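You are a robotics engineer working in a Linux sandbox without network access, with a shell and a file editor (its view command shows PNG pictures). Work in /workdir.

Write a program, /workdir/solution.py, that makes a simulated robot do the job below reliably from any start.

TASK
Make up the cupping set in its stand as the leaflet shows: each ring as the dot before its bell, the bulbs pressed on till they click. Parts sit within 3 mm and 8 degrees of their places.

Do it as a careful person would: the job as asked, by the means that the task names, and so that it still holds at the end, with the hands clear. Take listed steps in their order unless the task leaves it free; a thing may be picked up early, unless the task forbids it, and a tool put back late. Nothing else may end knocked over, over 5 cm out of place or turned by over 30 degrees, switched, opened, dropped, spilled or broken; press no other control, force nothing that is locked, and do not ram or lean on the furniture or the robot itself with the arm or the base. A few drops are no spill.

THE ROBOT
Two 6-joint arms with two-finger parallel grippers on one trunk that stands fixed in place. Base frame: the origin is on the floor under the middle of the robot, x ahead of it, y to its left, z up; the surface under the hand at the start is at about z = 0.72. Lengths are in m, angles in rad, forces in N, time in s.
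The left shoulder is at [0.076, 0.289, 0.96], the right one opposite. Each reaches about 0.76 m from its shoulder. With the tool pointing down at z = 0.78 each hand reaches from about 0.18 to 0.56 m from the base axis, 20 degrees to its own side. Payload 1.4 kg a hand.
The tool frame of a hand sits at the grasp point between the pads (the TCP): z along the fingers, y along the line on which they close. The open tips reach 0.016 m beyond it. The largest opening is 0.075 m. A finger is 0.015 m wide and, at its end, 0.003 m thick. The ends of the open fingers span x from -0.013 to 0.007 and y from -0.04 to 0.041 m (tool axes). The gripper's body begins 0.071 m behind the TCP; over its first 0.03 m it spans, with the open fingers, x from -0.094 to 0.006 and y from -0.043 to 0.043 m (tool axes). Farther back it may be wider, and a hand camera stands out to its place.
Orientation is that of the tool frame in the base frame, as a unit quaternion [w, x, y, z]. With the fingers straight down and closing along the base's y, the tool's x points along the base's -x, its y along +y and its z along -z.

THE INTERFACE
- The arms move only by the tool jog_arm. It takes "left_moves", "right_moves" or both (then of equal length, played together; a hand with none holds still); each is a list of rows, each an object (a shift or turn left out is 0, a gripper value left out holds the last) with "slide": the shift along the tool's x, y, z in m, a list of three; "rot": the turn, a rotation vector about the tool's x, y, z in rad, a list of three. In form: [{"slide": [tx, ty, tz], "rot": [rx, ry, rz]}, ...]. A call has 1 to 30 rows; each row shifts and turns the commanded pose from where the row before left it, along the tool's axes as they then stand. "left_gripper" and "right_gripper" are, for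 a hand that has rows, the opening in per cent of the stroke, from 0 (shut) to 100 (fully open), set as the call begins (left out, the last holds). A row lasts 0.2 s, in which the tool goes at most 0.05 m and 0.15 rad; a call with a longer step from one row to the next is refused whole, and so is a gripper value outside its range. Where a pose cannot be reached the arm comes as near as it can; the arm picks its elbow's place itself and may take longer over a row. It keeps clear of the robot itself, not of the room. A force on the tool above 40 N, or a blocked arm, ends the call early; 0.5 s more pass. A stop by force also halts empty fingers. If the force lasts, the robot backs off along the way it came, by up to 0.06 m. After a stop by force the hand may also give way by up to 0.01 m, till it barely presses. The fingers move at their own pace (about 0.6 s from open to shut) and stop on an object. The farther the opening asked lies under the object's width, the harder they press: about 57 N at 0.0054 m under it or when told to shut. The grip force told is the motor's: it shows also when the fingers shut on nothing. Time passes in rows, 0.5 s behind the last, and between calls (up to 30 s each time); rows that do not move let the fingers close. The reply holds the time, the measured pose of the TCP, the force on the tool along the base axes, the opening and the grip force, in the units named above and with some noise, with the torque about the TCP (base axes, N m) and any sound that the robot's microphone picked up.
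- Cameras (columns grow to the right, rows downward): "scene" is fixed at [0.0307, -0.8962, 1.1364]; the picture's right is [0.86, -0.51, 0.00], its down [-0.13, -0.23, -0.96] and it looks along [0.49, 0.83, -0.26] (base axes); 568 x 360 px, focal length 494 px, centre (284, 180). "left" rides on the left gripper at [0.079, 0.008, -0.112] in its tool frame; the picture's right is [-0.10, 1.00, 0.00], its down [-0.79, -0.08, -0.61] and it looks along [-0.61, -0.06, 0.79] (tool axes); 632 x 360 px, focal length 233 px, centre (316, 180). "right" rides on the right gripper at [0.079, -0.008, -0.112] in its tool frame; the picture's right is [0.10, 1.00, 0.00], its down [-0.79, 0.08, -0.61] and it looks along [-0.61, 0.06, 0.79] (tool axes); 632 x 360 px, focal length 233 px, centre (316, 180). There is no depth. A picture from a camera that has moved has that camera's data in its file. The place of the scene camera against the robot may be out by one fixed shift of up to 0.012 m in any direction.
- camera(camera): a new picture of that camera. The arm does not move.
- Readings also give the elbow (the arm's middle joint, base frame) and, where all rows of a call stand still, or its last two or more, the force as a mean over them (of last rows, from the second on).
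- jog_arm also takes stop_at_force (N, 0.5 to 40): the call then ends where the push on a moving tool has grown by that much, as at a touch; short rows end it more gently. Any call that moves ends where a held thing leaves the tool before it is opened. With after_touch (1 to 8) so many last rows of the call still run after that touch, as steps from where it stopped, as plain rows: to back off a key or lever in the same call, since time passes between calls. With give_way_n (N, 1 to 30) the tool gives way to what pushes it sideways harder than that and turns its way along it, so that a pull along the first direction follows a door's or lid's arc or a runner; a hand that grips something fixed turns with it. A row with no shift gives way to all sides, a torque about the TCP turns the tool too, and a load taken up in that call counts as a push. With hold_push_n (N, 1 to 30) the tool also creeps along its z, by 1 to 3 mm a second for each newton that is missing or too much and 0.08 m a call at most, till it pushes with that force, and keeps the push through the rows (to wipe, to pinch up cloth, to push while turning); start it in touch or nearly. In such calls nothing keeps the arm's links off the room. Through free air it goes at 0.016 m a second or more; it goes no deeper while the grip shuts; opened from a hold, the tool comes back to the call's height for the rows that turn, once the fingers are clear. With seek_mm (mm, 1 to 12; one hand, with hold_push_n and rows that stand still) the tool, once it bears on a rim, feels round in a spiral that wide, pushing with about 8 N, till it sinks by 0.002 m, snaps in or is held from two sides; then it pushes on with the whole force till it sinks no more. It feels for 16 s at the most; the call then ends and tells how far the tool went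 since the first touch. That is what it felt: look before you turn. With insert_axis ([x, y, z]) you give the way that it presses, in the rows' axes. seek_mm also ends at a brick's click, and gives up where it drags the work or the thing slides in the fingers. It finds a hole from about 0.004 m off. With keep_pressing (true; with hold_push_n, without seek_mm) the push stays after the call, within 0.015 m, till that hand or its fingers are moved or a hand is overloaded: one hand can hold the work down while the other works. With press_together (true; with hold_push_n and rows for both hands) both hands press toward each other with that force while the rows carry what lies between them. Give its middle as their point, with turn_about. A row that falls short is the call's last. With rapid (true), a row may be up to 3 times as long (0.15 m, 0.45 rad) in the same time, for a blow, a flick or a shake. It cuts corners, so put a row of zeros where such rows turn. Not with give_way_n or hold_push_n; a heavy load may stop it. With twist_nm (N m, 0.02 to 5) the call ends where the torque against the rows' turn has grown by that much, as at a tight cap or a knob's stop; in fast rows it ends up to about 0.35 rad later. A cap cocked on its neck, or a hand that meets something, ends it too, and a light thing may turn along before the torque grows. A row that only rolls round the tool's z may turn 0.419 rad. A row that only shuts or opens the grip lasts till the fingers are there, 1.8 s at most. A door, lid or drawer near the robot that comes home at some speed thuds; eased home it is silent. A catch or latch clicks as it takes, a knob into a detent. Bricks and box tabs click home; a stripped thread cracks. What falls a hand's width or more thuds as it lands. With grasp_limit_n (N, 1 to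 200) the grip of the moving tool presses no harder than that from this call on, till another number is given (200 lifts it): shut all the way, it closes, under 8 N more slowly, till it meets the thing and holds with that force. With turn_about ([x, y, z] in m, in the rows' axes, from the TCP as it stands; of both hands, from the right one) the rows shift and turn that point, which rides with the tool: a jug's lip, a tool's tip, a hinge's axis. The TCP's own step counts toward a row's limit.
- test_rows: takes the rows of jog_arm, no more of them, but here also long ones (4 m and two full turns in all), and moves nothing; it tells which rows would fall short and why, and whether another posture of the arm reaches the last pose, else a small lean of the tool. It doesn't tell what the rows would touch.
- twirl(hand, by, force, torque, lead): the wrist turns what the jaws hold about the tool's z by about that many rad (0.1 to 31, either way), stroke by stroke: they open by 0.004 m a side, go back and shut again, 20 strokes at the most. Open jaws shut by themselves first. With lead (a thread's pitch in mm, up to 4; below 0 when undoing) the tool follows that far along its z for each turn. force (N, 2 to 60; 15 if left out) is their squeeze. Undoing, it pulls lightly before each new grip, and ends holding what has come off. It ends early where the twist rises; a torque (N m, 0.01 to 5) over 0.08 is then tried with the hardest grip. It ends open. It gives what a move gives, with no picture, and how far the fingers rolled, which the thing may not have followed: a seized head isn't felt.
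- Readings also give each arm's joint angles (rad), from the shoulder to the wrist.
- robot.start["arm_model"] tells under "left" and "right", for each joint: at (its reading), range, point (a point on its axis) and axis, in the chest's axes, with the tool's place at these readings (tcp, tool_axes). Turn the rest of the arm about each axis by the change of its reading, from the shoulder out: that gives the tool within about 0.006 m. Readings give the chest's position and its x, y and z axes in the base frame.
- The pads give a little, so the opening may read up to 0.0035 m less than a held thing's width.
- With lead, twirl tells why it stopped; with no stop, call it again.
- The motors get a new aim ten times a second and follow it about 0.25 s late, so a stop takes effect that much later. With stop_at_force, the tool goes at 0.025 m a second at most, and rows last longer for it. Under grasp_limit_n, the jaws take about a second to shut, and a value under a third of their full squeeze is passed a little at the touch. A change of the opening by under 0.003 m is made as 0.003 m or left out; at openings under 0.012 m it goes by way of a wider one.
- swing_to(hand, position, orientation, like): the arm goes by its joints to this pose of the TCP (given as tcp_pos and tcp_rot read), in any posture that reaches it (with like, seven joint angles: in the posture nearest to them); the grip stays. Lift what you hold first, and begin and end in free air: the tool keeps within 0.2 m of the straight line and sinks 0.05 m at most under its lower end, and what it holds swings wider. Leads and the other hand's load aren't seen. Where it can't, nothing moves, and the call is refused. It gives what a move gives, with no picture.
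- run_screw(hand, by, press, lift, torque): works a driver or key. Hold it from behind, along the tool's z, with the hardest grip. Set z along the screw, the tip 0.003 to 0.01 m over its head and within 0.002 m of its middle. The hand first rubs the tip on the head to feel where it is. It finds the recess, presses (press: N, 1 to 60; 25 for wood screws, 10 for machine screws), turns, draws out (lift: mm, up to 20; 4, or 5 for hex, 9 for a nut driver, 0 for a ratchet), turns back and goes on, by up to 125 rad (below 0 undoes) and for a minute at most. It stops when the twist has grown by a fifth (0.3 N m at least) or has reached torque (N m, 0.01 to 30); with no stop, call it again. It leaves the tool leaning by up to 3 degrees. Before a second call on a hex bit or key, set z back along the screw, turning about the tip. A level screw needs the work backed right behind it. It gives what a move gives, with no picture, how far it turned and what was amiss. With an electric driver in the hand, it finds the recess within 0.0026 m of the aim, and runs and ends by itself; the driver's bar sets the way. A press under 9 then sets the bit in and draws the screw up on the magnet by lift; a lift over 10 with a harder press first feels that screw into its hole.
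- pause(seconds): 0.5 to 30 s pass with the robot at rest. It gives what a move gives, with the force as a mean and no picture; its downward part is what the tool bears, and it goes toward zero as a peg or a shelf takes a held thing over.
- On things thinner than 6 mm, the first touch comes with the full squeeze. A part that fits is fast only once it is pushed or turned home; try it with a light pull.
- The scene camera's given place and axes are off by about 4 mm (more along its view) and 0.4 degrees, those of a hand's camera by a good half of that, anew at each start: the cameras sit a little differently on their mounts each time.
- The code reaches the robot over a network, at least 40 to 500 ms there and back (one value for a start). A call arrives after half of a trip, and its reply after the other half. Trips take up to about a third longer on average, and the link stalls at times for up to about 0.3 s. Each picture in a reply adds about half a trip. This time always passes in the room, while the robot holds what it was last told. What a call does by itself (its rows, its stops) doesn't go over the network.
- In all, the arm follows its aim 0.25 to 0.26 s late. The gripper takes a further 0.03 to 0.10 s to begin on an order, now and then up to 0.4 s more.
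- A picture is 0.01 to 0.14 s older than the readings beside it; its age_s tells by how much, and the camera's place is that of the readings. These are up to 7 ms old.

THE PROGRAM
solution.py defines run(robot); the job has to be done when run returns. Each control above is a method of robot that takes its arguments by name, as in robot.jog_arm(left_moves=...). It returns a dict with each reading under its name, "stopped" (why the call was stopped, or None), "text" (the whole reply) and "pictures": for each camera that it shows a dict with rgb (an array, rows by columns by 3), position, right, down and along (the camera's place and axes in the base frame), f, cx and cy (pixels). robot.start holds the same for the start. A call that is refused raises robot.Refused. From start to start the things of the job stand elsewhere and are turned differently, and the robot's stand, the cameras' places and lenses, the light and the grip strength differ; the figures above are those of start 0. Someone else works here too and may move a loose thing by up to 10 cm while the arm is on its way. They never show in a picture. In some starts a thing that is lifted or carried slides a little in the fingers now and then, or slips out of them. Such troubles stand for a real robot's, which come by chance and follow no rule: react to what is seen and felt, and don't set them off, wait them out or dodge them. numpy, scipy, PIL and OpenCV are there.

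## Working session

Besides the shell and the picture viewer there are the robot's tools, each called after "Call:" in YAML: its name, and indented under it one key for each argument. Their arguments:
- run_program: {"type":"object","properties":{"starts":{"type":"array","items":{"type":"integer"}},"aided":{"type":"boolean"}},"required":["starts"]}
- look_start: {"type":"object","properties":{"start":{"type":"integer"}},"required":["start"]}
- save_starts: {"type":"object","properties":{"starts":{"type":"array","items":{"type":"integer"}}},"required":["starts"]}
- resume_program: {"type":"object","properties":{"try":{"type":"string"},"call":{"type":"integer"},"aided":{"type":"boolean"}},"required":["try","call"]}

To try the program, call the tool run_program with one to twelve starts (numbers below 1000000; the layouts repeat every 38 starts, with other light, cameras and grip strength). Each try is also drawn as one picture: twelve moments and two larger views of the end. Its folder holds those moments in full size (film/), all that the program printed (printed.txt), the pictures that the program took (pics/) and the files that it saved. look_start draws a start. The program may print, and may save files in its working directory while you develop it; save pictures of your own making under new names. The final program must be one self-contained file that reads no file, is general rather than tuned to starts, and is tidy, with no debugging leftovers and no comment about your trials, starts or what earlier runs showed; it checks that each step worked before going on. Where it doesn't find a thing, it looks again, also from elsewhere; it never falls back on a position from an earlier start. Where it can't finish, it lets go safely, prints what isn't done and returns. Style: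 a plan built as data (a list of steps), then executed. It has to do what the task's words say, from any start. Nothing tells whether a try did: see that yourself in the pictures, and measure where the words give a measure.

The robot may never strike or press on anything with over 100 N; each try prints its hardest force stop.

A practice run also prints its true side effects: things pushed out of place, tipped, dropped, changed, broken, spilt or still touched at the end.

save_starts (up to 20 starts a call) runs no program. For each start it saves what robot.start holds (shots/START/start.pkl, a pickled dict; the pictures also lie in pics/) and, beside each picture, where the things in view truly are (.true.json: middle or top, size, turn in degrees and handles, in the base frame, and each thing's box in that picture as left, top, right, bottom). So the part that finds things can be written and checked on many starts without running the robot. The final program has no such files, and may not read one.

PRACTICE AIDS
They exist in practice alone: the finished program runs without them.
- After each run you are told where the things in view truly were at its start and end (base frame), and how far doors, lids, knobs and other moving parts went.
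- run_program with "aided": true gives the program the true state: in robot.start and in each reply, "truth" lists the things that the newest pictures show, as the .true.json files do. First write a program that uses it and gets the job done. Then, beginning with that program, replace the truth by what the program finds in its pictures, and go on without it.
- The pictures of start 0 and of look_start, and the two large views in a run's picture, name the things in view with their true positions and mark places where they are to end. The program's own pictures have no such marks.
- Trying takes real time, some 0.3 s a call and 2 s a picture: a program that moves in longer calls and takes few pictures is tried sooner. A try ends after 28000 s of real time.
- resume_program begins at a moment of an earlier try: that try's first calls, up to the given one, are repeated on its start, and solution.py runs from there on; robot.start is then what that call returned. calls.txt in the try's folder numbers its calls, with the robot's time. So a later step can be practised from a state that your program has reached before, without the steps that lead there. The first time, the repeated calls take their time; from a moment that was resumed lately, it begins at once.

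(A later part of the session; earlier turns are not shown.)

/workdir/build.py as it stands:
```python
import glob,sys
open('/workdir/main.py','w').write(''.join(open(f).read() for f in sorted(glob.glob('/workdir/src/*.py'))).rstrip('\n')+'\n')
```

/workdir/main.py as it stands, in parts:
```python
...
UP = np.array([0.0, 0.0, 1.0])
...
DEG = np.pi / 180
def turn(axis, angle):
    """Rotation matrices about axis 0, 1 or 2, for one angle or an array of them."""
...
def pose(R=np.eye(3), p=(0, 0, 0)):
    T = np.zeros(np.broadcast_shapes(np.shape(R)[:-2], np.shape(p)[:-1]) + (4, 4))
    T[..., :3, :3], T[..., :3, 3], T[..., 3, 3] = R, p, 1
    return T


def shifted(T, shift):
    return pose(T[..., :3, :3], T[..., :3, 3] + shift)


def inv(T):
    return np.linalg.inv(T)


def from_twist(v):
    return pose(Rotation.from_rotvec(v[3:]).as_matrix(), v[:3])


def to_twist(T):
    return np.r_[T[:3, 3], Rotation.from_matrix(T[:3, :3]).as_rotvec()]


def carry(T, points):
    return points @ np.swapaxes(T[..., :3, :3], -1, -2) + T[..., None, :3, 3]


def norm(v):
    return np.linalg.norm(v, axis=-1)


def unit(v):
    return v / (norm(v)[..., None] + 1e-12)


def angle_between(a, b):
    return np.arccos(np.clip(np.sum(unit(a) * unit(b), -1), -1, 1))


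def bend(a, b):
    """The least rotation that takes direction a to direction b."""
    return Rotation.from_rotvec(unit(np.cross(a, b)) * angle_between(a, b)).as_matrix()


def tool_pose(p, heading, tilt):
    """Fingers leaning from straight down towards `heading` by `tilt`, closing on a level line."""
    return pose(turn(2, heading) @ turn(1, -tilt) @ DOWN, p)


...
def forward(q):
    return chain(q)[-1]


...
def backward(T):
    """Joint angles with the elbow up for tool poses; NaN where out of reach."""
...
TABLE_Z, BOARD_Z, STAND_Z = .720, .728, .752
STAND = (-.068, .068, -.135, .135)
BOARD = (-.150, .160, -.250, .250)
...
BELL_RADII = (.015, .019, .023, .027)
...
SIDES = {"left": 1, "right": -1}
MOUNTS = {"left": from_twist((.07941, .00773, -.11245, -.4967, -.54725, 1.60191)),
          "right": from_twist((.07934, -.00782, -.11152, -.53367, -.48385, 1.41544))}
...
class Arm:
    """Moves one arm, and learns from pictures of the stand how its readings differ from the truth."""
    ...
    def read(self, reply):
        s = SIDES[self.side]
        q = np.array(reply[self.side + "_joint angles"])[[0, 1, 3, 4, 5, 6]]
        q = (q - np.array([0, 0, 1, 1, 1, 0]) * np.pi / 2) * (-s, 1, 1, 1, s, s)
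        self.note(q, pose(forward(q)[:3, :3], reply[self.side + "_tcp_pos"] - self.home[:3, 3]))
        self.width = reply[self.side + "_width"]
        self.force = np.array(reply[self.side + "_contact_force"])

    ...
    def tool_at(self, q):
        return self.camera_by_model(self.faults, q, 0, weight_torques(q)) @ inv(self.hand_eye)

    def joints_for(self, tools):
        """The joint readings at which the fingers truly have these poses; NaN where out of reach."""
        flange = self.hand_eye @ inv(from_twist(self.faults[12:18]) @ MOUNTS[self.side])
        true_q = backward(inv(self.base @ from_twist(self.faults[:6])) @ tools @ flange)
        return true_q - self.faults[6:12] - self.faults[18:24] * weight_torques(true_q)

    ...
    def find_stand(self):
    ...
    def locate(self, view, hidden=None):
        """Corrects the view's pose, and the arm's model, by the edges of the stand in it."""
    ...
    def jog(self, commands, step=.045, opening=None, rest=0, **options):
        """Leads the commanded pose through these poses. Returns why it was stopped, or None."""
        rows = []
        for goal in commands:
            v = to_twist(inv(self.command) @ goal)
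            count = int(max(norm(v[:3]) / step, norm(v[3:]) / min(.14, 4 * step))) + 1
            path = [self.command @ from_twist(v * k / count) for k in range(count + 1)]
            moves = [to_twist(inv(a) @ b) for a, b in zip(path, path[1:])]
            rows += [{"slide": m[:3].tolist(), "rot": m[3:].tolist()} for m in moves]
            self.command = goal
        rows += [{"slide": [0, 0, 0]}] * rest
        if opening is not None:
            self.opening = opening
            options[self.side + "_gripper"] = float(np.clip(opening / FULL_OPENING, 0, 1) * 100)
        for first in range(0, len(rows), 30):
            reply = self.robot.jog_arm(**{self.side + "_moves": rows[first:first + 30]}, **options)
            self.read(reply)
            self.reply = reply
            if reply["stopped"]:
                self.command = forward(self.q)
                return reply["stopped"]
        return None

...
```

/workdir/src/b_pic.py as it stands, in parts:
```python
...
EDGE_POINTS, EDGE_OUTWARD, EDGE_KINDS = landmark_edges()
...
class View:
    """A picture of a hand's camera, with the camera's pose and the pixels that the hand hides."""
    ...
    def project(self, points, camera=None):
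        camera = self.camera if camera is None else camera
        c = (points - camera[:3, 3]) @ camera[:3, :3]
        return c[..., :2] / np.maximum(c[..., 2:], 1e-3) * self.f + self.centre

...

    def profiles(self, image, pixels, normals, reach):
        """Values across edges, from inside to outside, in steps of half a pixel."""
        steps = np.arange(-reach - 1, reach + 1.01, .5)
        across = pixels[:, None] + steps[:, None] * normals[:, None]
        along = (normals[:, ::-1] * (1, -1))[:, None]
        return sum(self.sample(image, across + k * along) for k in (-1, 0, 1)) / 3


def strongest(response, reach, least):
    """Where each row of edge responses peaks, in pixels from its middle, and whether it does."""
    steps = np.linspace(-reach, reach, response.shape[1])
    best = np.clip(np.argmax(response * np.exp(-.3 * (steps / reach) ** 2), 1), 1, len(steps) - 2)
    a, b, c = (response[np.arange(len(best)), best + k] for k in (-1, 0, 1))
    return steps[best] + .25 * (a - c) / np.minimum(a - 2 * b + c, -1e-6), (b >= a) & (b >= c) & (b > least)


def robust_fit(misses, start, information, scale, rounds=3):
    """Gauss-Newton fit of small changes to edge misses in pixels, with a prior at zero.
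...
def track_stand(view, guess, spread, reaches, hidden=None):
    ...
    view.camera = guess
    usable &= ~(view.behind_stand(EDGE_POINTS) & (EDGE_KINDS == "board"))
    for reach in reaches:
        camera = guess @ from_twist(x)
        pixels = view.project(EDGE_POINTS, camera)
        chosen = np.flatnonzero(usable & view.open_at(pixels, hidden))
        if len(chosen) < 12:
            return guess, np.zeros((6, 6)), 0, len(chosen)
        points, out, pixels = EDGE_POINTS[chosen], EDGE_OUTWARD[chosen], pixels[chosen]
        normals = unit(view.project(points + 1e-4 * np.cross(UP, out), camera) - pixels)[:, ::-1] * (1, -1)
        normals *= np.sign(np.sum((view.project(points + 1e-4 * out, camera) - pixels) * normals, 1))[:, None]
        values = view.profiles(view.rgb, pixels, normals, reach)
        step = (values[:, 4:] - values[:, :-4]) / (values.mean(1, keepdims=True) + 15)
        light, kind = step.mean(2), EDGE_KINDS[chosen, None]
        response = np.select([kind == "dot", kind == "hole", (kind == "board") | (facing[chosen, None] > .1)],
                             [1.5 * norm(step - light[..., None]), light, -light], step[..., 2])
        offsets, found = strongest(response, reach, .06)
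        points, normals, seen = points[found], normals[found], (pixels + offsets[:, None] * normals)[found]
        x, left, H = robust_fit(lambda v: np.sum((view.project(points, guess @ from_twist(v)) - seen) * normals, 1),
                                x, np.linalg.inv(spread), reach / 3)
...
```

View /workdir/tmp/a.png

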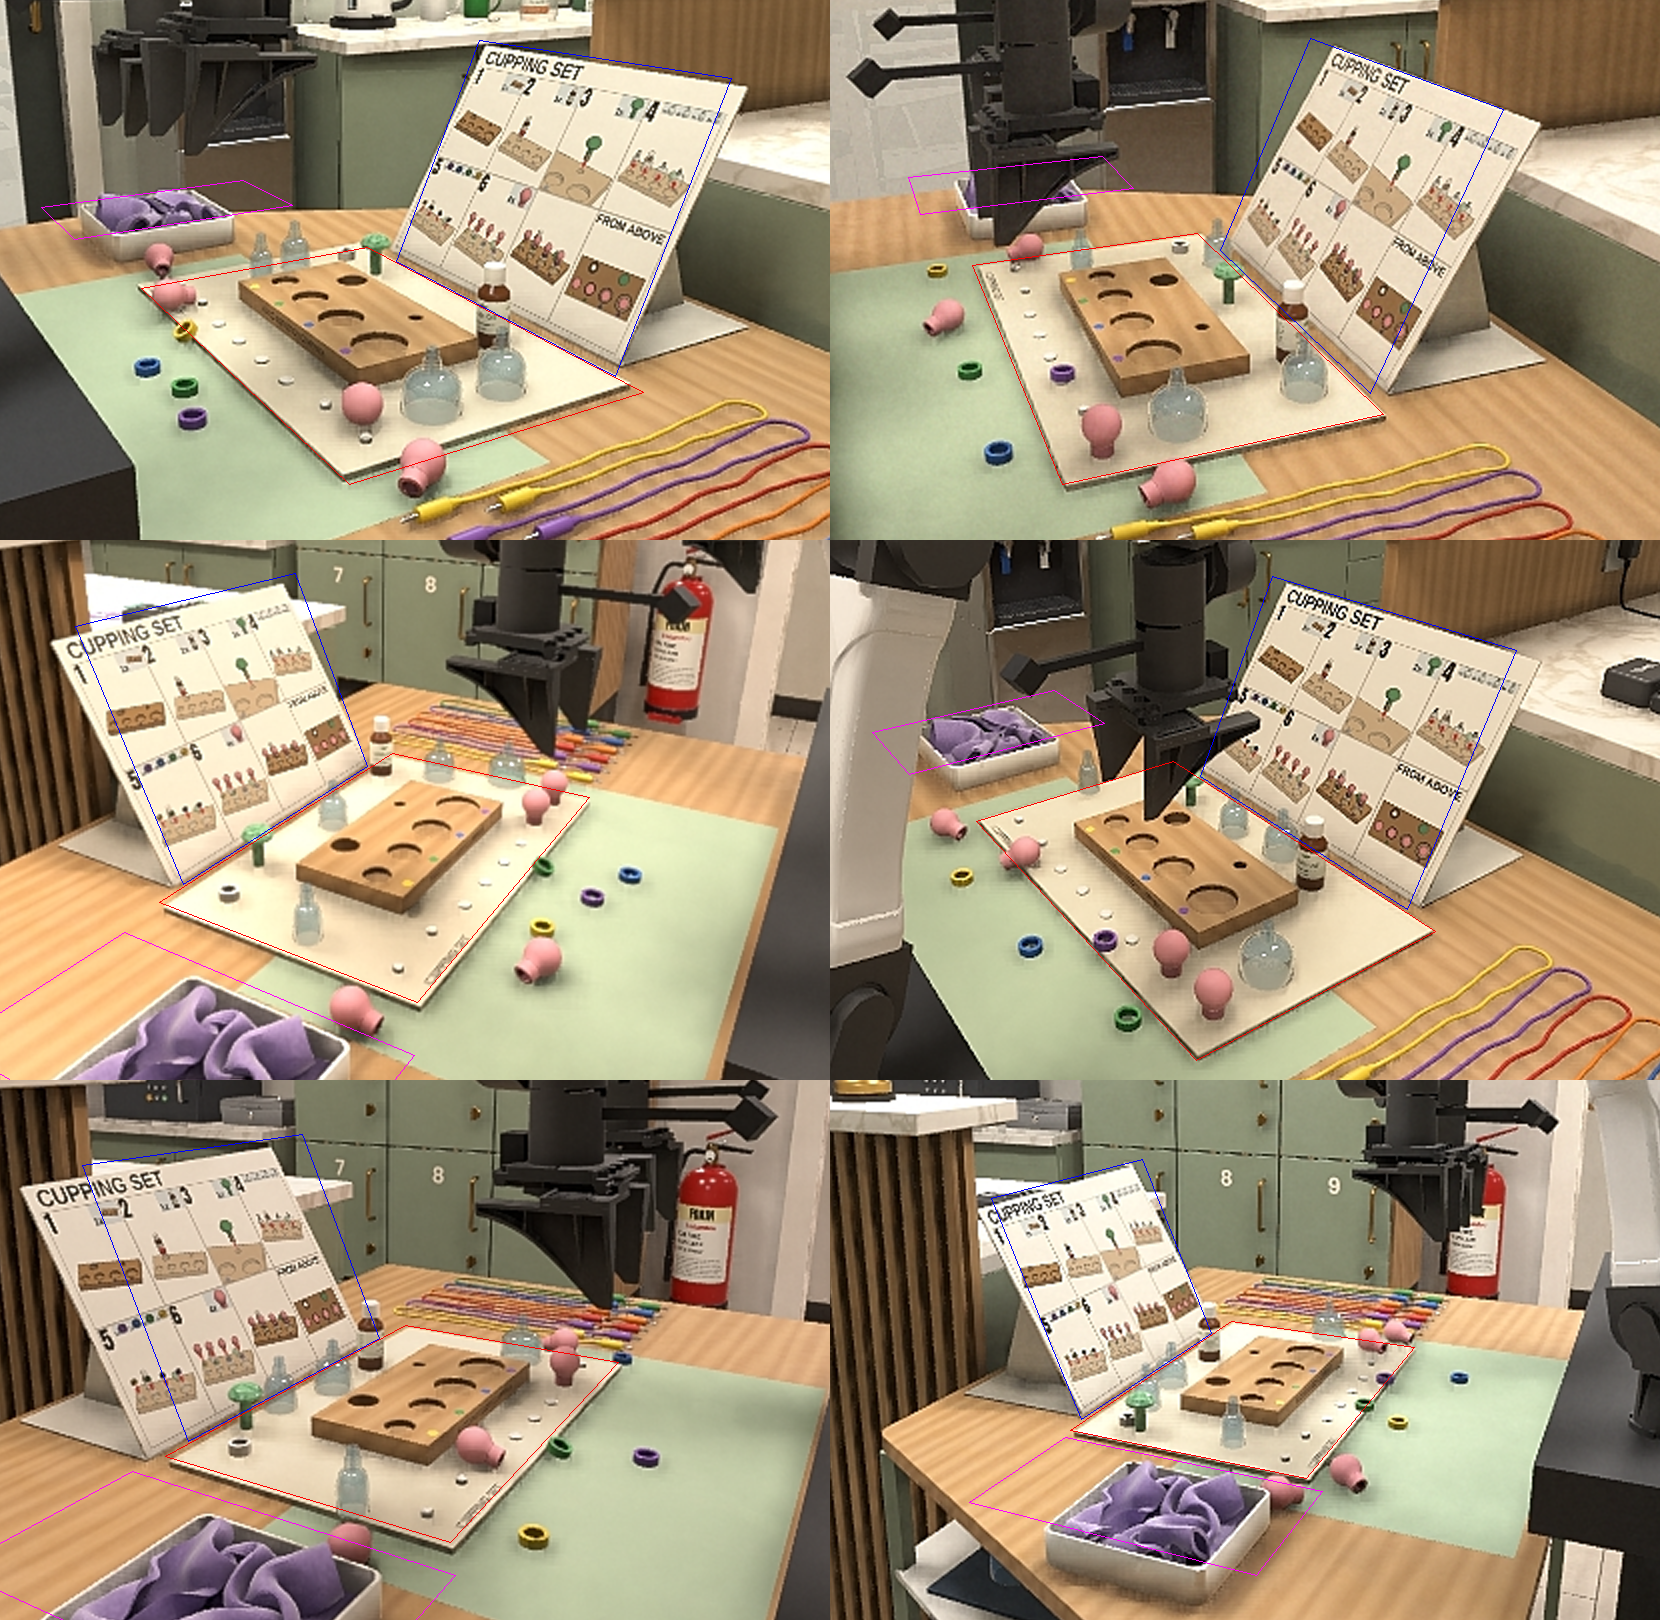

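```bash
cd /workdir
cat > src/d_hand.py <<'E'
# ---------------------------------------------------------------- the hand

FULL_OPENING = .075
FINGER_FRONT = .0058
# A finger from its tip to its root, in the tool frame: z, thickness, x of its back edge.
FINGER = np.array([(15.5, 2.6, -4.8), (8, 4, -11.8), (0, 5.4, -18.6), (-10, 7.1, -24.7), (-20, 11, -31.2),
                   (-30, 15.2, -37.8), (-42, 22, -60), (-52, 29, -88), (-64, 36, -92)]) / 1000


def hand_outline(width):
    """Convex pieces of the hand, as its own camera sees them."""
    pieces = [np.array(list(itertools.product((-.094, .007), (-.05, .05), (-.06, -.10))))]
    for s, ends in itertools.product((-1, 1), (FINGER[:4], FINGER[3:6], FINGER[5:])):
        corners = [(x, y, z) for z, thick, back in ends
                   for x, y in ((FINGER_FRONT, 0), (FINGER_FRONT, thick), (back, 0), (back, .0025))]
        pieces.append((np.array(corners) + (0, width / 2, 0)) * (1, s, 1))
    return pieces


def hand_balls(width):
    """Balls that cover the hand: their middles in the tool frame, and their radii."""
    finger = []
    for z in np.array([15.5, 11, 5, -3, -12, -21, -30, -41, -52, -62]) / 1000:
        thick, back = (np.interp(-z, -FINGER[:, 0], FINGER[:, k]) for k in (1, 2))
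        inset = min(thick / 2, .007) if z < .015 else 0
        for x in np.linspace(FINGER_FRONT - inset, back + inset, 3 if z > -.035 else 5):
            across = {inset, thick - inset} if x > back / 2 else {inset}
            finger += [(x, width / 2 + y, z, inset) for y in across]
    body = [(x, y, -.078, .014) for x in np.linspace(-.084, -.004, 4) for y in (-.034, -.011, .011, .034)]
    body += [(-.044, 0, z, .034) for z in (-.115, -.145, -.175)]
    body += [(x, 0, -.122, .012) for x in (0, .02, .04, .06)] + [(.087, y, -.121, .021) for y in (-.007, .007)]
    balls = np.vstack([finger, np.array(finger) * (1, -1, 1, 1), body])
    return balls[:, :3], balls[:, 3]


def finger_edges(width):
    """Points on the outline of the open fingers, with the directions along it and out of it."""
    z, thick, back = FINGER[:6].T
    outer, inner = np.c_[0 * z + FINGER_FRONT, thick, z], np.c_[back, 0 * z, z]
    tip = np.array([(FINGER_FRONT, 0, z[0])])
    found = []
    for line, out in ((outer, (0, 1, 0)), (np.vstack([tip, inner]), (0, -1, 0)), (np.vstack([tip, outer[:1]]), UP)):
        for s, (a, b), share in itertools.product((-1, 1), zip(line, line[1:]), (.125, .375, .625, .875)):
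            found.append(np.array([a + share * (b - a) + (0, width / 2, 0), unit(b - a), out]) * (1, s, 1))
    return np.swapaxes(found, 0, 1)


def fit_fingers(sightings, mount):
    """The camera's pose in the frame of the fingers, from (view, width) of the empty, open hand."""
    x = np.zeros(6)
    for reach in (10, 7, 4, 3, 2):
        camera, edges = from_twist(x) @ mount, []
        for view, width in sightings:
            points, along, out = finger_edges(width)
            pixels, normals = view.across(points, along, out, camera)
            light = view.rgb.max(2)
            values = view.profiles(light, pixels, normals, reach)
            dark = values[:, :-4]
            offsets, roughly = strongest((values[:, 4:] - dark) / (dark + 40) * (dark < 130), reach, .3)
            pixels = pixels + offsets[:, None] * normals
            values = view.profiles(light, pixels, normals, 2)
            offsets, found = strongest(values[:, 4:] - values[:, :-4], 2, 25)
            edges.append(np.hstack([points, normals, pixels + offsets[:, None] * normals])[roughly & found])
        points, normals, seen = np.split(np.vstack(edges), (3, 5), 1)
        x, _, _ = robust_fit(lambda v: np.sum((view.project(points, from_twist(v) @ mount) - seen) * normals, 1),
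                             x, np.diag(np.repeat([.0023, .004], 3) ** -2), reach / 3, 2)
    return from_twist(x) @ mount


E
python3 - <<'E'
import re
s=open('/workdir/src/b_pic.py').read()
s=s.replace('''    def profiles(self, image''','''    def across(self, points, along, out, camera):
        """Where edge points show, and the directions in the picture that cross the edge outwards."""
        pixels = self.project(points, camera)
        normals = unit(self.project(points + 1e-4 * along, camera) - pixels)[:, ::-1] * (1, -1)
        outward = np.sum((self.project(points + 1e-4 * out, camera) - pixels) * normals, 1)
        return pixels, normals * np.where(outward < 0, -1, 1)[:, None]

    def profiles(self, image''')
s=s.replace('''        points, out, pixels = EDGE_POINTS[chosen], EDGE_OUTWARD[chosen], pixels[chosen]
        normals = unit(view.project(points + 1e-4 * np.cross(UP, out), camera) - pixels)[:, ::-1] * (1, -1)
        normals *= np.sign(np.sum((view.project(points + 1e-4 * out, camera) - pixels) * normals, 1))[:, None]
''','''        points, out = EDGE_POINTS[chosen], EDGE_OUTWARD[chosen]
        pixels, normals = view.across(points, np.cross(UP, out), out, camera)
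''')
open('/workdir/src/b_pic.py','w').write(s)
s=open('/workdir/src/e_arm.py').read()
s=s.replace('''            if reply["stopped"]:
                self.command = forward(self.q)
                return reply["stopped"]''','''            if reply["stopped"] or "out of reach" in reply["text"]:
                self.command = forward(self.q)
                return reply["stopped"] or "out of reach"''')
open('/workdir/src/e_arm.py','w').write(s)
E
python3 build.py; cat > t12.py <<'E'
from main import *
import pickle,time
np.set_printoptions(precision=2,suppress=True,linewidth=170)
for run in ['007_start0','007_start6']:
    log,ex=pickle.load(open(f'runs/{run}/log.pkl','rb'))
    for h in SIDES:
        S=[(View(log[e['i']][2]['pictures'][h],np.eye(4)),e['w']) for e in ex if e['h']==h and e['tag']=='cal' and e['w']>.028]
        t=time.time()
        for ss in [S,S[:1],S[1:2],S[2:3]]: print(run,h,len(ss),to_twist(fit_fingers(ss,MOUNTS[h])@inv(MOUNTS[h]))*1000)
        print(time.time()-t)
print(len(hand_balls(.02)[0]))
E
python3 t12.py
```

```text
007_start0 left 5 [-1.25  1.17  2.32  0.96  0.39  3.2 ]
007_start0 left 1 [-1.12  1.11  2.07 -0.77  0.28  1.18]
007_start0 left 1 [-1.59  1.01  3.18  0.93  0.78 -0.23]
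007_start0 left 1 [-1.48  1.15  2.79 -0.06  0.13 -1.12]
0.4339263439178467
007_start0 right 4 [ 2.68  3.11  1.67  1.48  2.43 -3.  ]
007_start0 right 1 [ 2.79  3.15  1.59  1.63  1.01 -2.  ]
007_start0 right 1 [ 2.41  3.16  2.11  1.    1.48 -0.9 ]
007_start0 right 1 [ 2.09  3.19  2.84  0.29  0.83 -0.1 ]
0.38526010513305664
007_start6 left 5 [ 0.17  1.29  1.73 -1.09  1.26  0.95]
007_start6 left 1 [ 0.16  1.3   1.63 -1.34  0.62  1.05]
007_start6 left 1 [ 0.3   1.29  1.61 -0.44  0.01 -0.73]
007_start6 left 1 [-0.23  1.23  2.41  0.25  0.3  -0.15]
0.43390965461730957
007_start6 right 4 [ 1.8   2.89  0.86  0.28  1.2  -2.11]
007_start6 right 1 [ 2.08  2.89  0.46  0.56  0.92 -1.2 ]
007_start6 right 1 [ 1.68  2.93  1.3   0.46  1.53 -0.18]
007_start6 right 1 [ 0.99  2.97  2.45 -0.16  0.53 -0.29]
0.38330745697021484
123
```

```bash
cd /workdir; cat > src/c_parts.py <<'E'
# ---------------------------------------------------------------- the parts
# Every part is a body of revolution. Its frame sits in the middle of its foot, with z along its axis.

@dataclass(eq=False)
class Shape:
    name: str
    look: str
    pieces: list  # convex pieces, each a list of (height, radius) in mm
    grips: list  # (height, radius) in mm where the fingers take it, and how much the planner dislikes that
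    squeeze: float  # N

    def __post_init__(self):
        self.pieces = [np.array(p, float) / 1000 for p in self.pieces]
        self.profile = np.vstack(self.pieces)
        self.height, self.radius = self.profile.max(0)
        solid = np.zeros((600, 400), np.uint8)  # half millimetres, from 0.1 m under the foot
        for p in self.pieces:
            corners = np.vstack([(p[0, 0], 0), p, (p[-1, 0], 0)])[:, ::-1] * 2000 + (0, 200)
            cv2.fillPoly(solid, [corners.round().astype(np.int32)], 1)
        outer, inner = (cv2.distanceTransform(m, cv2.DIST_L2, 5) for m in (1 - solid, solid))
        self.distances = (outer - np.maximum(inner - 1, 0)) / 2000

    def distance(self, P, points):
        local = (points - P[:3, 3]) @ P[:3, :3]
        rows = np.clip(local[..., 2] * 2000 + 200.5, 0, 599).astype(int)
        return self.distances[rows, np.minimum(np.hypot(local[..., 0], local[..., 1]) * 2000 + .5, 399).astype(int)]

    def balls(self):
        z = np.arange(.002, self.height, .006)
        return z[:, None] * UP, np.interp(z, *self.profile[np.argsort(self.profile[:, 0], kind="stable")].T)


def bell(name, radius):
    r = radius * 1000
    dome = [(22 + 20 * np.sin(a), 7.7 + (r - 7.7) * np.cos(a)) for a in np.arange(0, 91, 15) * DEG]
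    return Shape(name + " bell", "glass", [[(0, r)] + dome, [(40, 7.7), (51, 7.7)], [(51, 6), (62, 6)]],
                 [(47, 7.7, 0), (15, r, 0)], 20)


def ring(colour):
    return Shape(colour + " ring", colour, [[(0, 12.3), (10, 12.3)]], [(5, 12.3, 0)], 5)


BOTTLE = Shape("oil bottle", "brown", [[(0, 16.3), (57, 16.3), (63, 13), (68, 9)], [(68, 10.7), (86, 10.7)]],
               [(77, 10.7, 0), (48, 16.3, 0)], 25)
MUSHROOM = Shape("mushroom", "green", [[(0, 6.5), (34, 6.5)], [(33, 10), (36, 17), (39, 18.8), (44, 16), (48, 9), (50, 2)]],
                 [(39, 18.8, 0)], 25)
BULB = Shape("bulb", "pink", [[(0, 10.5), (15, 10.5)],
                              [(29 - 18 * np.cos(a), 18 * np.sin(a)) for a in np.arange(30, 181, 15) * DEG]],
             [(29, 18, 0)], 20)
BELLS = [bell(name, r) for name, r in zip(("tiny", "small", "medium", "large"), BELL_RADII)]
RINGS = [ring(colour) for colour in ("yellow", "green", "blue", "purple")]


@dataclass(eq=False)
class Part:
    shape: Shape
    pose: np.ndarray = None  # None while it is lost
    placed: bool = False

    def middle(self):
        return self.pose[:3, 3] + self.pose[:3, 2] * self.shape.height / 2


E
cat > src/f_plan.py <<'E'
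# ---------------------------------------------------------------- room for the hand

LEAFLET_FOOT, LEAFLET_FACE = np.array([.172, 0, TABLE_Z]), unit(np.array([-.28, 0, .125]))
DISH, DISH_Z = (-.16, .08, .345, .6), TABLE_Z + .055


def box_distance(box, top, p):
    gaps = np.stack([np.maximum(box[0] - p[..., 0], p[..., 0] - box[1]),
                     np.maximum(box[2] - p[..., 1], p[..., 1] - box[3]), p[..., 2] - top], -1)
    return norm(np.maximum(gaps, 0)) + np.minimum(gaps.max(-1), 0)


class World:
    def __init__(self):
        self.stand = np.eye(4)
        self.parts = []

    def floor_distance(self, points):
        in_stand = (points - self.stand[:3, 3]) @ self.stand[:3, :3]
        return np.minimum.reduce([points[..., 2] - TABLE_Z, box_distance(BOARD, BOARD_Z, points),
                                  box_distance(STAND, STAND_Z, in_stand)])

    def thing_distance(self, points, but):
        gaps = np.minimum((points - LEAFLET_FOOT) @ LEAFLET_FACE, box_distance(DISH, DISH_Z, points))
        for part in self.parts:
            if part.pose is not None and part not in but:
                near = np.all(abs(points - part.middle()) < .085, -1)
                gaps[near] = np.minimum(gaps[near], part.shape.distance(part.pose, points[near]))
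        return gaps

    def room(self, tools, balls, but=()):
        """The least gap between the balls of a hand at these poses and anything else.

        The heights of the table, board and stand are known so well that the fingertips may come nearer to them."""
        points, radii = carry(tools, balls[0]), balls[1]
        floor = self.floor_distance(points) - radii
        floor = np.where(radii < .005, floor * 4, floor)
        return np.minimum(floor, self.thing_distance(points, but) - radii).min(-1)


# ---------------------------------------------------------------- choosing how to take a part

SPINS = pose(turn(2, np.arange(0, 360, 7.5) * DEG))
TILTS = np.arange(-105, 106, 5) * DEG
DEPTHS = (.004, .007, .009, .011, .0125)  # of the grip along the fingers, beyond the TCP
FINGER_GAP = .006


@dataclass(eq=False)
class Hold:
    """A way to hold a part: the pose of the fingers in its frame, and the width between them."""
    tool: np.ndarray
    width: float
    tilt: float
    cost: float


def holds_of(shape):
    holds = []
    for height, radius, dislike in shape.grips:
        points, radii = hand_balls(2 * radius / 1000 + .003)
        for tilt in TILTS:
            tools = tool_pose(UP * height / 1000, 0, tilt) @ pose(p=-np.outer(DEPTHS, UP))
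            free = (shape.distance(np.eye(4), carry(tools, points)) - radii).min(1) > .0007
            holds += [Hold(tools[k], 2 * radius / 1000, tilt, dislike + 60 * DEPTHS[k]) for k in np.flatnonzero(free)]
    return holds


def reachings(world, arm, P, holds, but, rises):
    """For each hold the best pose of the fingers on a part at P, and what it costs (inf: none).

    The hand must also fit at each of the `rises` above that pose."""
    tools = P @ SPINS @ np.array([h.tool for h in holds])[:, None]
    costs = np.full(tools.shape[:2], np.inf)
    which = np.nonzero(tools[..., 2, 2] < -.1)
    q = arm.joints_for(tools[which])
    slack = arm.slack(q)
    which, q, slack = tuple(w[slack > .02] for w in which), q[slack > .02], slack[slack > .02]
    slack = np.minimum(slack, arm.slack(arm.joints_for(shifted(tools[which], UP * rises[-1]))) + .01)
    widths, room = np.array([h.width for h in holds])[which[0]], np.ones(len(q))
    for width, rise in itertools.product(set(widths), rises):
        chosen = (widths == width) & (slack > .02) & (room > .002)
        balls = hand_balls(min(width + 2 * FINGER_GAP, FULL_OPENING))
        room[chosen] = np.minimum(room[chosen], world.room(shifted(tools[which][chosen], UP * rise), balls, but))
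    lean = np.arccos(-tools[which][:, 2, 2])
    cost = (np.maximum(0, 1 - room / .012) ** 2 * 3 + np.maximum(0, 1 - slack / .15) ** 2 * 2
            + lean ** 2 + .3 * q[:, 4] ** 2 + .1 * q[:, 5] ** 2)
    costs[which] = np.where((slack > .02) & (room > .002), cost, np.inf)
    best = np.argmin(costs, 1)
    return tools[np.arange(len(holds)), best], costs[np.arange(len(holds)), best]


@dataclass(eq=False)
class Transfer:
    arm: Arm
    hold: Hold
    pick: np.ndarray
    place: np.ndarray
    cost: float


def best_transfer(world, arms, part, target, rise, holds=None):
    best = None
    for arm in arms:
        ways = holds or holds_of(part.shape)
        picks, pick_costs = reachings(world, arm, part.pose, ways, [part], (0, .015, .03))
        ways, picks, pick_costs = (np.array(a)[np.isfinite(pick_costs)] for a in (ways, picks, pick_costs))
        if len(ways):
            places, costs = reachings(world, arm, target, ways, [part], (0, rise))
            costs = costs + pick_costs + [h.cost for h in ways]
            k = np.argmin(costs)
            if costs[k] < (best.cost if best else np.inf):
                best = Transfer(arm, ways[k], picks[k], places[k], costs[k])
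    return best


def raised(arm, q, height):
    """Joint angles with the fingers near where q has them, but at least at this height."""
    T = arm.tool_at(q)
    outward = unit((T[:3, 3] - arm.base[:3, 3]) * (1, 1, 0))
    leans, pulls = (a.ravel() for a in np.meshgrid(np.arange(0, 50, 5) * DEG, np.arange(0, .08, .01)))
    turns = Rotation.from_rotvec(np.outer(leans, np.cross(outward, UP))).as_matrix()
    options = arm.joints_for(pose(turns @ T[:3, :3], T[:3, 3] + UP * max(0, height - T[2, 3]) - np.outer(pulls, outward)))
    costs = np.where(arm.slack(options) > .03, leans + 10 * pulls, np.inf)
    return options[np.argmin(costs)] if np.isfinite(costs.min()) else q


def joint_path(waypoints):
    path = [waypoints[0]]
    for a, b in zip(waypoints, waypoints[1:]):
        path.extend(np.linspace(a, b, int(abs(b - a).max() / .06) + 2)[1:])
    return np.array(path)


def route(world, arm, goal, balls, but):
    """Joint angles that lead from where the arm is to `goal`, no higher than the things between need."""
    best = None
    for height in (0, .80, .84, .87, .90, .93, .97):
        path = joint_path([arm.q, raised(arm, arm.q, height), raised(arm, goal, height), goal])
        tools = arm.tool_at(path)
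        from_ends = np.minimum(norm(tools[:, :3, 3] - tools[0, :3, 3]), norm(tools[:, :3, 3] - tools[-1, :3, 3]))
        room = world.room(tools, balls, but)
        spare = (room - np.minimum(.02, min(room[0], room[-1]) - .002 + .25 * from_ends)).min()
        if best is None or spare > best[0]:
            best = spare, path
        if spare >= 0:
            break
    return best[1]


E
python3 build.py
cat > sim.py <<'E'
# offline stand-ins for planning tests
from main import *
import json,pickle,time
np.set_printoptions(precision=3,suppress=True,linewidth=170)
def part_pose(t,shape,S):
    yaw,tilt=t['yaw']*DEG,t['tilt']*DEG
    a=np.array([np.sin(tilt)*np.cos(yaw+YAWOFF),np.sin(tilt)*np.sin(yaw+YAWOFF),np.cos(tilt)])
    return pose(bend(UP,a) if tilt else np.eye(3),np.array(t['centre'])-S-a*shape.height/2)
YAWOFF=np.pi
def layout(s):
    T={}
    for c in ['scene','left','right']:
        for t in json.load(open(f'shots/{s}/pics/000_{c}.true.json'))['things']:
            if 'centre' in t and 'yaw' in t: T[(t['name'],tuple(t['centre']))]=t
    return list(T.values())
def shape_of(n):
    if 'bell' in n: return [b for b in BELLS if b.name.split()[0]==n.split()[0]][0]
    return {'size ring':RINGS[0],'suction bulb':BULB,'glide oil bottle':BOTTLE,'jade mushroom':MUSHROOM}.get(n)
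def stand_of(T):
    for t in T:
        if t['name']=='cupping stand': return np.array(t['centre'])*[1,1,0]
        if t['name']=='parts board': return np.array(t['centre'])*[1,1,0]-[.005,0,0]
def setup(s):
    T=layout(s);S=stand_of(T);w=World()
    w.parts=[Part(shape_of(t['name']),part_pose(t,shape_of(t['name']),S)) for t in T if shape_of(t['name'])]
    class R: start=pickle.load(open(f'shots/{s}/start.pkl','rb'))
    arms=[Arm(R,h) for h in SIDES]
    for a in arms: a.base=shifted(a.home,-S)
    return w,arms,S
E
python3 - <<'E'
import sys; sys.path.insert(0,'/workdir')
from sim import *
for s in range(38): print(s,stand_of(layout(s)),end='; ')
for t in layout(4): print(t)
E
```

```text
0 [ 0.51 -0.06  0.  ]; 1 [0.51 0.09 0.  ]; 2 None; 3 None; 4 None; 5 None; 6 [ 0.51 -0.11  0.  ]; 7 [ 0.51 -0.06  0.  ]; 8 [0.56 0.09 0.  ]; 9 None; 10 None; 11 [ 0.51 -0.01  0.  ]; 12 [ 0.51 -0.01  0.  ]; 13 None; 14 None; 15 [0.51 0.09 0.  ]; 16 None; 17 None; 18 [ 0.56 -0.06  0.  ]; 19 [ 0.56 -0.06  0.  ]; 20 None; 21 None; 22 [0.51 0.09 0.  ]; 23 [ 0.51 -0.06  0.  ]; 24 None; 25 [ 0.51 -0.06  0.  ]; 26 None; 27 [0.56 0.04 0.  ]; 28 None; 29 None; 30 [0.51 0.09 0.  ]; 31 None; 32 None; 33 None; 34 None; 35 [ 0.51 -0.06  0.  ]; 36 [ 0.51 -0.01  0.  ]; 37 None; {'name': 'tiny cupping bell', 'centre': [0.518, 0.208, 0.734], 'size': [0.03, 0.03, 0.062], 'yaw': 14.0, 'tilt': 94, 'foot_top_z': [0.713, 0.754], 'box': [488, 187, 518, 201]}
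{'name': 'size ring', 'centre': [0.366, 0.011, 0.725], 'size': [0.025, 0.025, 0.01], 'yaw': -109.0, 'tilt': 0, 'foot_top_z': [0.72, 0.73], 'box': [445, 117, 461, 131]}
{'name': 'small cupping bell', 'centre': [0.709, 0.107, 0.759], 'size': [0.038, 0.038, 0.062], 'yaw': 180.0, 'tilt': 0, 'foot_top_z': [0.728, 0.789]}
{'name': 'size ring', 'centre': [0.356, -0.273, 0.725], 'size': [0.025, 0.025, 0.01], 'yaw': 11.0, 'tilt': 0, 'foot_top_z': [0.72, 0.73], 'box': [298, 96, 312, 112]}
{'name': 'medium cupping bell', 'centre': [0.657, -0.284, 0.759], 'size': [0.046, 0.046, 0.062], 'yaw': 98.0, 'tilt': 0, 'foot_top_z': [0.728, 0.789], 'box': [282, 214, 300, 240]}
{'name': 'size ring', 'centre': [0.403, -0.336, 0.73], 'size': [0.025, 0.025, 0.01], 'yaw': 71.0, 'tilt': 28, 'foot_top_z': [0.718, 0.742], 'box': [263, 119, 277, 133]}
{'name': 'large cupping bell', 'centre': [0.528, -0.31, 0.759], 'size': [0.054, 0.054, 0.062], 'yaw': -90.0, 'tilt': 0, 'foot_top_z': [0.728, 0.789], 'box': [269, 169, 295, 199]}
{'name': 'size ring', 'centre': [0.354, -0.169, 0.725], 'size': [0.025, 0.025, 0.01], 'yaw': 160.0, 'tilt': 0, 'foot_top_z': [0.72, 0.73], 'box': [355, 101, 370, 116]}
{'name': 'glide oil bottle', 'centre': [0.697, -0.19, 0.771], 'size': [0.033, 0.033, 0.086], 'yaw': 135.0, 'tilt': 0, 'foot_top_z': [0.728, 0.814], 'box': [320, 228, 333, 262]}
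{'name': 'jade mushroom', 'centre': [0.684, -0.062, 0.753], 'size': [0.038, 0.038, 0.05], 'yaw': 117.0, 'tilt': 0, 'foot_top_z': [0.728, 0.778]}
{'name': 'suction bulb', 'centre': [0.334, 0.159, 0.736], 'size': [0.036, 0.036, 0.047], 'yaw': 178.0, 'tilt': 74, 'foot_top_z': [0.707, 0.765], 'box': [527, 105, 556, 131]}
{'name': 'suction bulb', 'centre': [0.36, 0.072, 0.736], 'size': [0.036, 0.036, 0.047], 'yaw': 180.0, 'tilt': 75, 'foot_top_z': [0.711, 0.761], 'box': [477, 113, 501, 139]}
{'name': 'suction bulb', 'centre': [0.47, -0.168, 0.744], 'size': [0.036, 0.036, 0.047], 'yaw': 63.0, 'tilt': 75, 'foot_top_z': [0.714, 0.774], 'box': [342, 154, 362, 178]}
{'name': 'suction bulb', 'centre': [0.452, -0.325, 0.751], 'size': [0.036, 0.036, 0.047], 'yaw': -90.0, 'tilt': 0, 'foot_top_z': [0.728, 0.775], 'box': [264, 144, 283, 166]}
{'name': 'white towel dish', 'centre': [0.5, 0.325, 0.74], 'size': [0.17, 0.17, 0.04], 'yaw': -90.0, 'tilt': 0, 'foot_top_z': [0.72, 0.76], 'box': [501, 157, 631, 227]}
```

```bash
cd /workdir; cat >> src/f_plan.py <<'E'
def viewpoint(world, arm, point, seen_from=(), lowest=0.0):
    """Joint angles from which the hand's camera sees the point well, and not as it did from `seen_from`."""
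    outward = point - arm.base[:3, 3]
    grid = np.meshgrid(np.arange(-75, 76, 15) * DEG, np.arange(-25, 56, 8) * DEG, (.17, .2, .23, .26, .3, .34))
    sideways, tilts, distances = (a.ravel() for a in grid)
    tools = tool_pose((0, 0, 0), np.arctan2(outward[1], outward[0]) + sideways, tilts)
    sight = tools[:, :3, :3] @ unit(np.array([-.33, 0, 1]))
    tools = shifted(tools, point - distances[:, None] * sight - tools[:, :3, :3] @ arm.hand_eye[:3, 3])
    q, balls = arm.joints_for(tools), hand_balls(FULL_OPENING)
    costs = 6 * distances + (np.arccos(-sight[:, 2]) - .35) ** 2 + .15 * sideways ** 2
    for place in seen_from:
        costs += 2 * np.maximum(0, 1 - angle_between(sight, point - place) / .6)
    usable = (arm.slack(q) > .05) & (carry(tools, balls[0])[..., 2].min(1) > lowest)
    usable[usable] = world.room(tools[usable], balls) > .02
    return q[usable][np.argmin(costs[usable])] if usable.any() else None


E
cat > src/g_job.py <<'E'
# ---------------------------------------------------------------- the job

SURVEY = ((-.04, .03), (-.21, .09), (-.16, .27), (.02, .24), (.11, .17), (.11, .04))  # for the left hand
ABOVE_ALL = .85


class Job:
    def __init__(self, robot):
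        self.robot, self.world = robot, World()
        self.arms = [Arm(robot, side) for side in SIDES]
        self.views = []

    def park(self, arm):
        rest = backward(tool_pose((.22, .11 * SIDES[arm.side], .01), 0, .15))
        arm.jog(forward(joint_path([arm.q, rest])[1:]))

    def look(self, arm):
        view = arm.picture()
        arm.locate(view)
        self.views.append(view)
        return view

    def survey(self, arm):
        s = SIDES[arm.side]
        arm.jog(forward(joint_path([arm.q, backward(tool_pose((.32, -.2 * s, .01), -.2 * s, .4))])[1:]), opening=0, rest=1)
        view = arm.find_stand()
        print(arm.side, view is not None)
        self.views.append(view)
        fingers = []
        for k, (x, y) in enumerate(SURVEY):
            q = viewpoint(self.world, arm, np.array([x, y * s, BOARD_Z]), [self.views[-1].camera[:3, 3]], ABOVE_ALL + .02)
            if q is None:
                continue
            path = joint_path([arm.q, q])
            arm.jog(forward(path[1:]), opening=FULL_OPENING if k < 3 else 0, rest=2)
            view = self.look(arm)
            if arm.width > .07:
                fingers.append((view, arm.width))
        arm.hand_eye = fit_fingers(fingers, MOUNTS[arm.side])
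        self.park(arm)


E
cat > dev.py <<'E'
import pickle,time,numpy as np,cv2
np.set_printoptions(precision=2,suppress=True,linewidth=170)
class Logged:
    """records every call"""
    def __init__(s,r): s._r=r;s.start=r.start;s.Refused=r.Refused;s.log=[('start',{},r.start)];s.extra=[];s.truth={}
    def __getattr__(s,n):
        f=getattr(s._r,n)
        def g(**k):
            r=f(**k);s.log.append((n,k,r));return r
        return g
    def save(s): pickle.dump((s.log,s.extra),open('log.pkl','wb'))
def hook(M,R):
    """remember the views of module M"""
    pic=M.Arm.picture;R.views=[]
    def picture(a):
        v=pic(a);R.views.append((v,dict(i=len(R.log)-1,h=a.side,w=a.width,q=a.q.copy(),hand_eye=a.hand_eye,tag=getattr(R,'tag',''))));return v
    M.Arm.picture=picture
    def save():
        R.extra=[dict(d,C=v.camera,fitted=getattr(v,'fitted',False)) for v,d in R.views]
        pickle.dump((R.log,R.extra),open('log.pkl','wb'))
    R.save=save
E
python3 build.py
cat > solution.py <<'E'
import sys; sys.path.insert(0,'/workdir')
import main
from main import *
from dev import *
def run(robot):
    R=Logged(robot);hook(main,R)
    try: go(R)
    finally: R.save()
def go(R):
    J=Job(R)
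    for a in J.arms: J.park(a)
    for a in J.arms: J.survey(a)
    print([int(v.fitted) for v in J.views],R.log[-1][2].get('time'),time.process_time(),sum('out of reach' in r['text'] for n,k,r in R.log))
E
python3 - <<'E'
import sys; sys.path.insert(0,'/workdir')
from sim import *
for s in (0,6,8,19):
  w,arms,S=setup(s)
  for a in arms:
    sg=SIDES[a.side];prev=a.tool_at(backward(tool_pose((.32, -.2 * sg, .01), -.2 * sg, .4)))@a.hand_eye
    for x,y in SURVEY:
        q=viewpoint(w,a,np.array([x,y*sg,.728]),[prev[:3,3]],.87)
        if q is None: print(s,a.side,x,y,None);continue
        T=a.tool_at(q);prev=T@a.hand_eye;print(s,a.side,x,y,T[:3,3],q,norm(prev[:3,3]-[x,y*sg,.728]).round(2))
E
```

```text
0 left -0.04 0.03 [-0.039  0.089  0.891] [-0.581  0.931 -0.782 -0.273 -0.24  -1.131] 0.3
0 left -0.21 0.09 [-0.224  0.094  0.901] [-0.864  0.513 -0.086 -0.419 -0.     0.019] 0.3
0 left -0.16 0.27 [-0.19   0.291  0.897] [-0.303  0.084  0.477 -0.677 -0.061 -0.518] 0.3
0 left 0.02 0.24 [-0.007  0.215  0.897] [-0.279  0.878 -0.706 -0.269  0.089  0.811] 0.3
0 left 0.11 0.17 [0.056 0.263 0.911] [-0.151  0.937 -0.862 -0.329 -0.329 -0.922] 0.34
0 left 0.11 0.04 [0.004 0.06  0.911] [-0.599  1.039 -1.043 -0.394  0.132  0.316] 0.34
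0 right -0.04 0.03 [-0.05  -0.065  0.898] [ 0.458  0.703 -0.403 -0.372  0.108  1.059] 0.3
0 right -0.21 0.09 [-0.224 -0.09   0.902] [ 0.583  0.223  0.315 -0.529  0.    -0.025] 0.3
0 right -0.16 0.27 [-0.217 -0.287  0.892] [-0.2   -0.138  0.716 -0.803  0.152  0.605] 0.3
0 right 0.02 0.24 [-0.012 -0.223  0.898] [ 0.023  0.743 -0.47  -0.403 -0.035 -0.283] 0.3
0 right 0.11 0.17 [ 0.01  -0.083  0.895] [ 0.416  0.701 -0.356 -0.637 -0.474 -1.01 ] 0.34
0 right 0.11 0.04 [ 0.034 -0.117  0.912] [ 0.219  0.766 -0.55  -0.558  0.24   0.608] 0.34
6 left -0.04 0.03 [-0.024  0.136  0.911] [-0.525  1.001 -0.987 -0.152 -0.385 -1.246] 0.34
6 left -0.21 0.09 [-0.223  0.095  0.901] [-0.945  0.673 -0.344 -0.323 -0.     0.018] 0.3
6 left -0.16 0.27 [-0.192  0.287  0.897] [-0.464  0.15   0.402 -0.681 -0.03  -0.246] 0.3
6 left 0.02 0.24 [-0.009  0.218  0.897] [-0.375  0.988 -0.909 -0.176  0.089  0.81 ] 0.3
6 left 0.11 0.17 [0.025 0.271 0.894] [-0.222  0.638 -0.234 -0.85  -0.343 -0.631] 0.34
6 left 0.11 0.04 [-0.017  0.074  0.894] [-0.691  0.823 -0.539 -0.813  0.188  0.32 ] 0.34
6 right -0.04 0.03 [-0.071 -0.081  0.892] [ 0.279  0.454  0.017 -0.652  0.202  0.861] 0.3
6 right -0.21 0.09 [-0.224 -0.087  0.902] [ 0.421  0.14   0.415 -0.546  0.    -0.026] 0.3
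6 right -0.16 0.27 [-0.174 -0.269  0.902] [-0.174  0.234  0.301 -0.531 -0.011  0.691] 0.3
6 right 0.02 0.24 [ 0.004 -0.207  0.898] [-0.076  0.805 -0.578 -0.323 -0.09  -0.812] 0.3
6 right 0.11 0.17 [ 0.064 -0.208  0.892] [-0.036  1.096 -1.098 -0.186  0.198  0.84 ] 0.3
6 right 0.11 0.04 [ 0.051 -0.048  0.892] [ 0.277  1.089 -1.079 -0.287 -0.004 -0.015] 0.3
8 left -0.04 0.03 [-0.061  0.059  0.897] [-0.367  0.863 -0.679 -0.283 -0.088 -0.788] 0.3
8 left -0.21 0.09 [-0.224  0.087  0.901] [-0.414  0.335  0.171 -0.499 -0.     0.022] 0.3
8 left -0.16 0.27 [-0.218  0.283  0.891] [ 0.254  0.068  0.521 -0.817 -0.148 -0.587] 0.3
8 left 0.02 0.24 [-0.025  0.201  0.891] [-0.019  0.781 -0.507 -0.506  0.148  0.584] 0.3
8 left 0.11 0.17 [0.017 0.264 0.894] [ 0.183  0.854 -0.619 -0.549 -0.462 -0.964] 0.34
8 left 0.11 0.04 [0.005 0.061 0.911] [-0.287  0.86  -0.706 -0.572  0.006  0.014] 0.34
8 right -0.04 0.03 [-0.064 -0.16   0.895] [ 0.4    0.721 -0.389 -0.638  0.466  0.98 ] 0.34
8 right -0.21 0.09 [-0.224 -0.093  0.902] [ 0.82   0.754 -0.485 -0.263  0.    -0.017] 0.3
8 right -0.16 0.27 [-0.194 -0.284  0.898] [ 0.352  0.288  0.227 -0.644  0.03   0.247] 0.3
8 right 0.02 0.24 [-0.028 -0.205  0.892] [ 0.375  1.015 -0.942 -0.257 -0.202 -0.863] 0.3
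8 right 0.11 0.17 [ 0.019 -0.266  0.895] [ 0.177  0.812 -0.533 -0.729  0.338  0.618] 0.34
8 right 0.11 0.04 [-0.02  -0.066  0.895] [ 0.623  1.032 -0.929 -0.634 -0.185 -0.315] 0.34
19 left -0.04 0.03 [-0.069  0.159  0.894] [-0.349  0.647 -0.263 -0.686 -0.469 -0.99 ] 0.34
19 left -0.21 0.09 [-0.224  0.092  0.901] [-0.768  0.657 -0.316 -0.334 -0.     0.018] 0.3
19 left -0.16 0.27 [-0.174  0.273  0.901] [-0.323  0.445  0.015 -0.455  0.008 -0.459] 0.3
19 left 0.02 0.24 [-0.026  0.202  0.891] [-0.322  0.952 -0.818 -0.316  0.203  0.863] 0.3
19 left 0.11 0.17 [0.015 0.262 0.894] [-0.13   0.768 -0.452 -0.765 -0.339 -0.621] 0.34
19 left 0.11 0.04 [-0.02   0.061  0.894] [-0.587  0.925 -0.724 -0.731  0.187  0.317] 0.34
19 right -0.04 0.03 [-0.06  -0.061  0.898] [ 0.422  0.942 -0.828 -0.214  0.088  0.788] 0.3
19 right -0.21 0.09 [-0.224 -0.088  0.902] [ 0.499  0.381  0.105 -0.478  0.    -0.022] 0.3
19 right -0.16 0.27 [-0.196 -0.278  0.898] [-0.086  0.219  0.315 -0.65   0.061  0.518] 0.3
19 right 0.02 0.24 [-0.016 -0.193  0.892] [ 0.098  0.861 -0.655 -0.388 -0.203 -0.867] 0.3
19 right 0.11 0.17 [-0.001 -0.242  0.895] [-0.067  0.655 -0.265 -0.836  0.343  0.63 ] 0.34
19 right 0.11 0.04 [ 0.002 -0.038  0.912] [ 0.398  1.003 -0.976 -0.424 -0.133 -0.317] 0.34
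```

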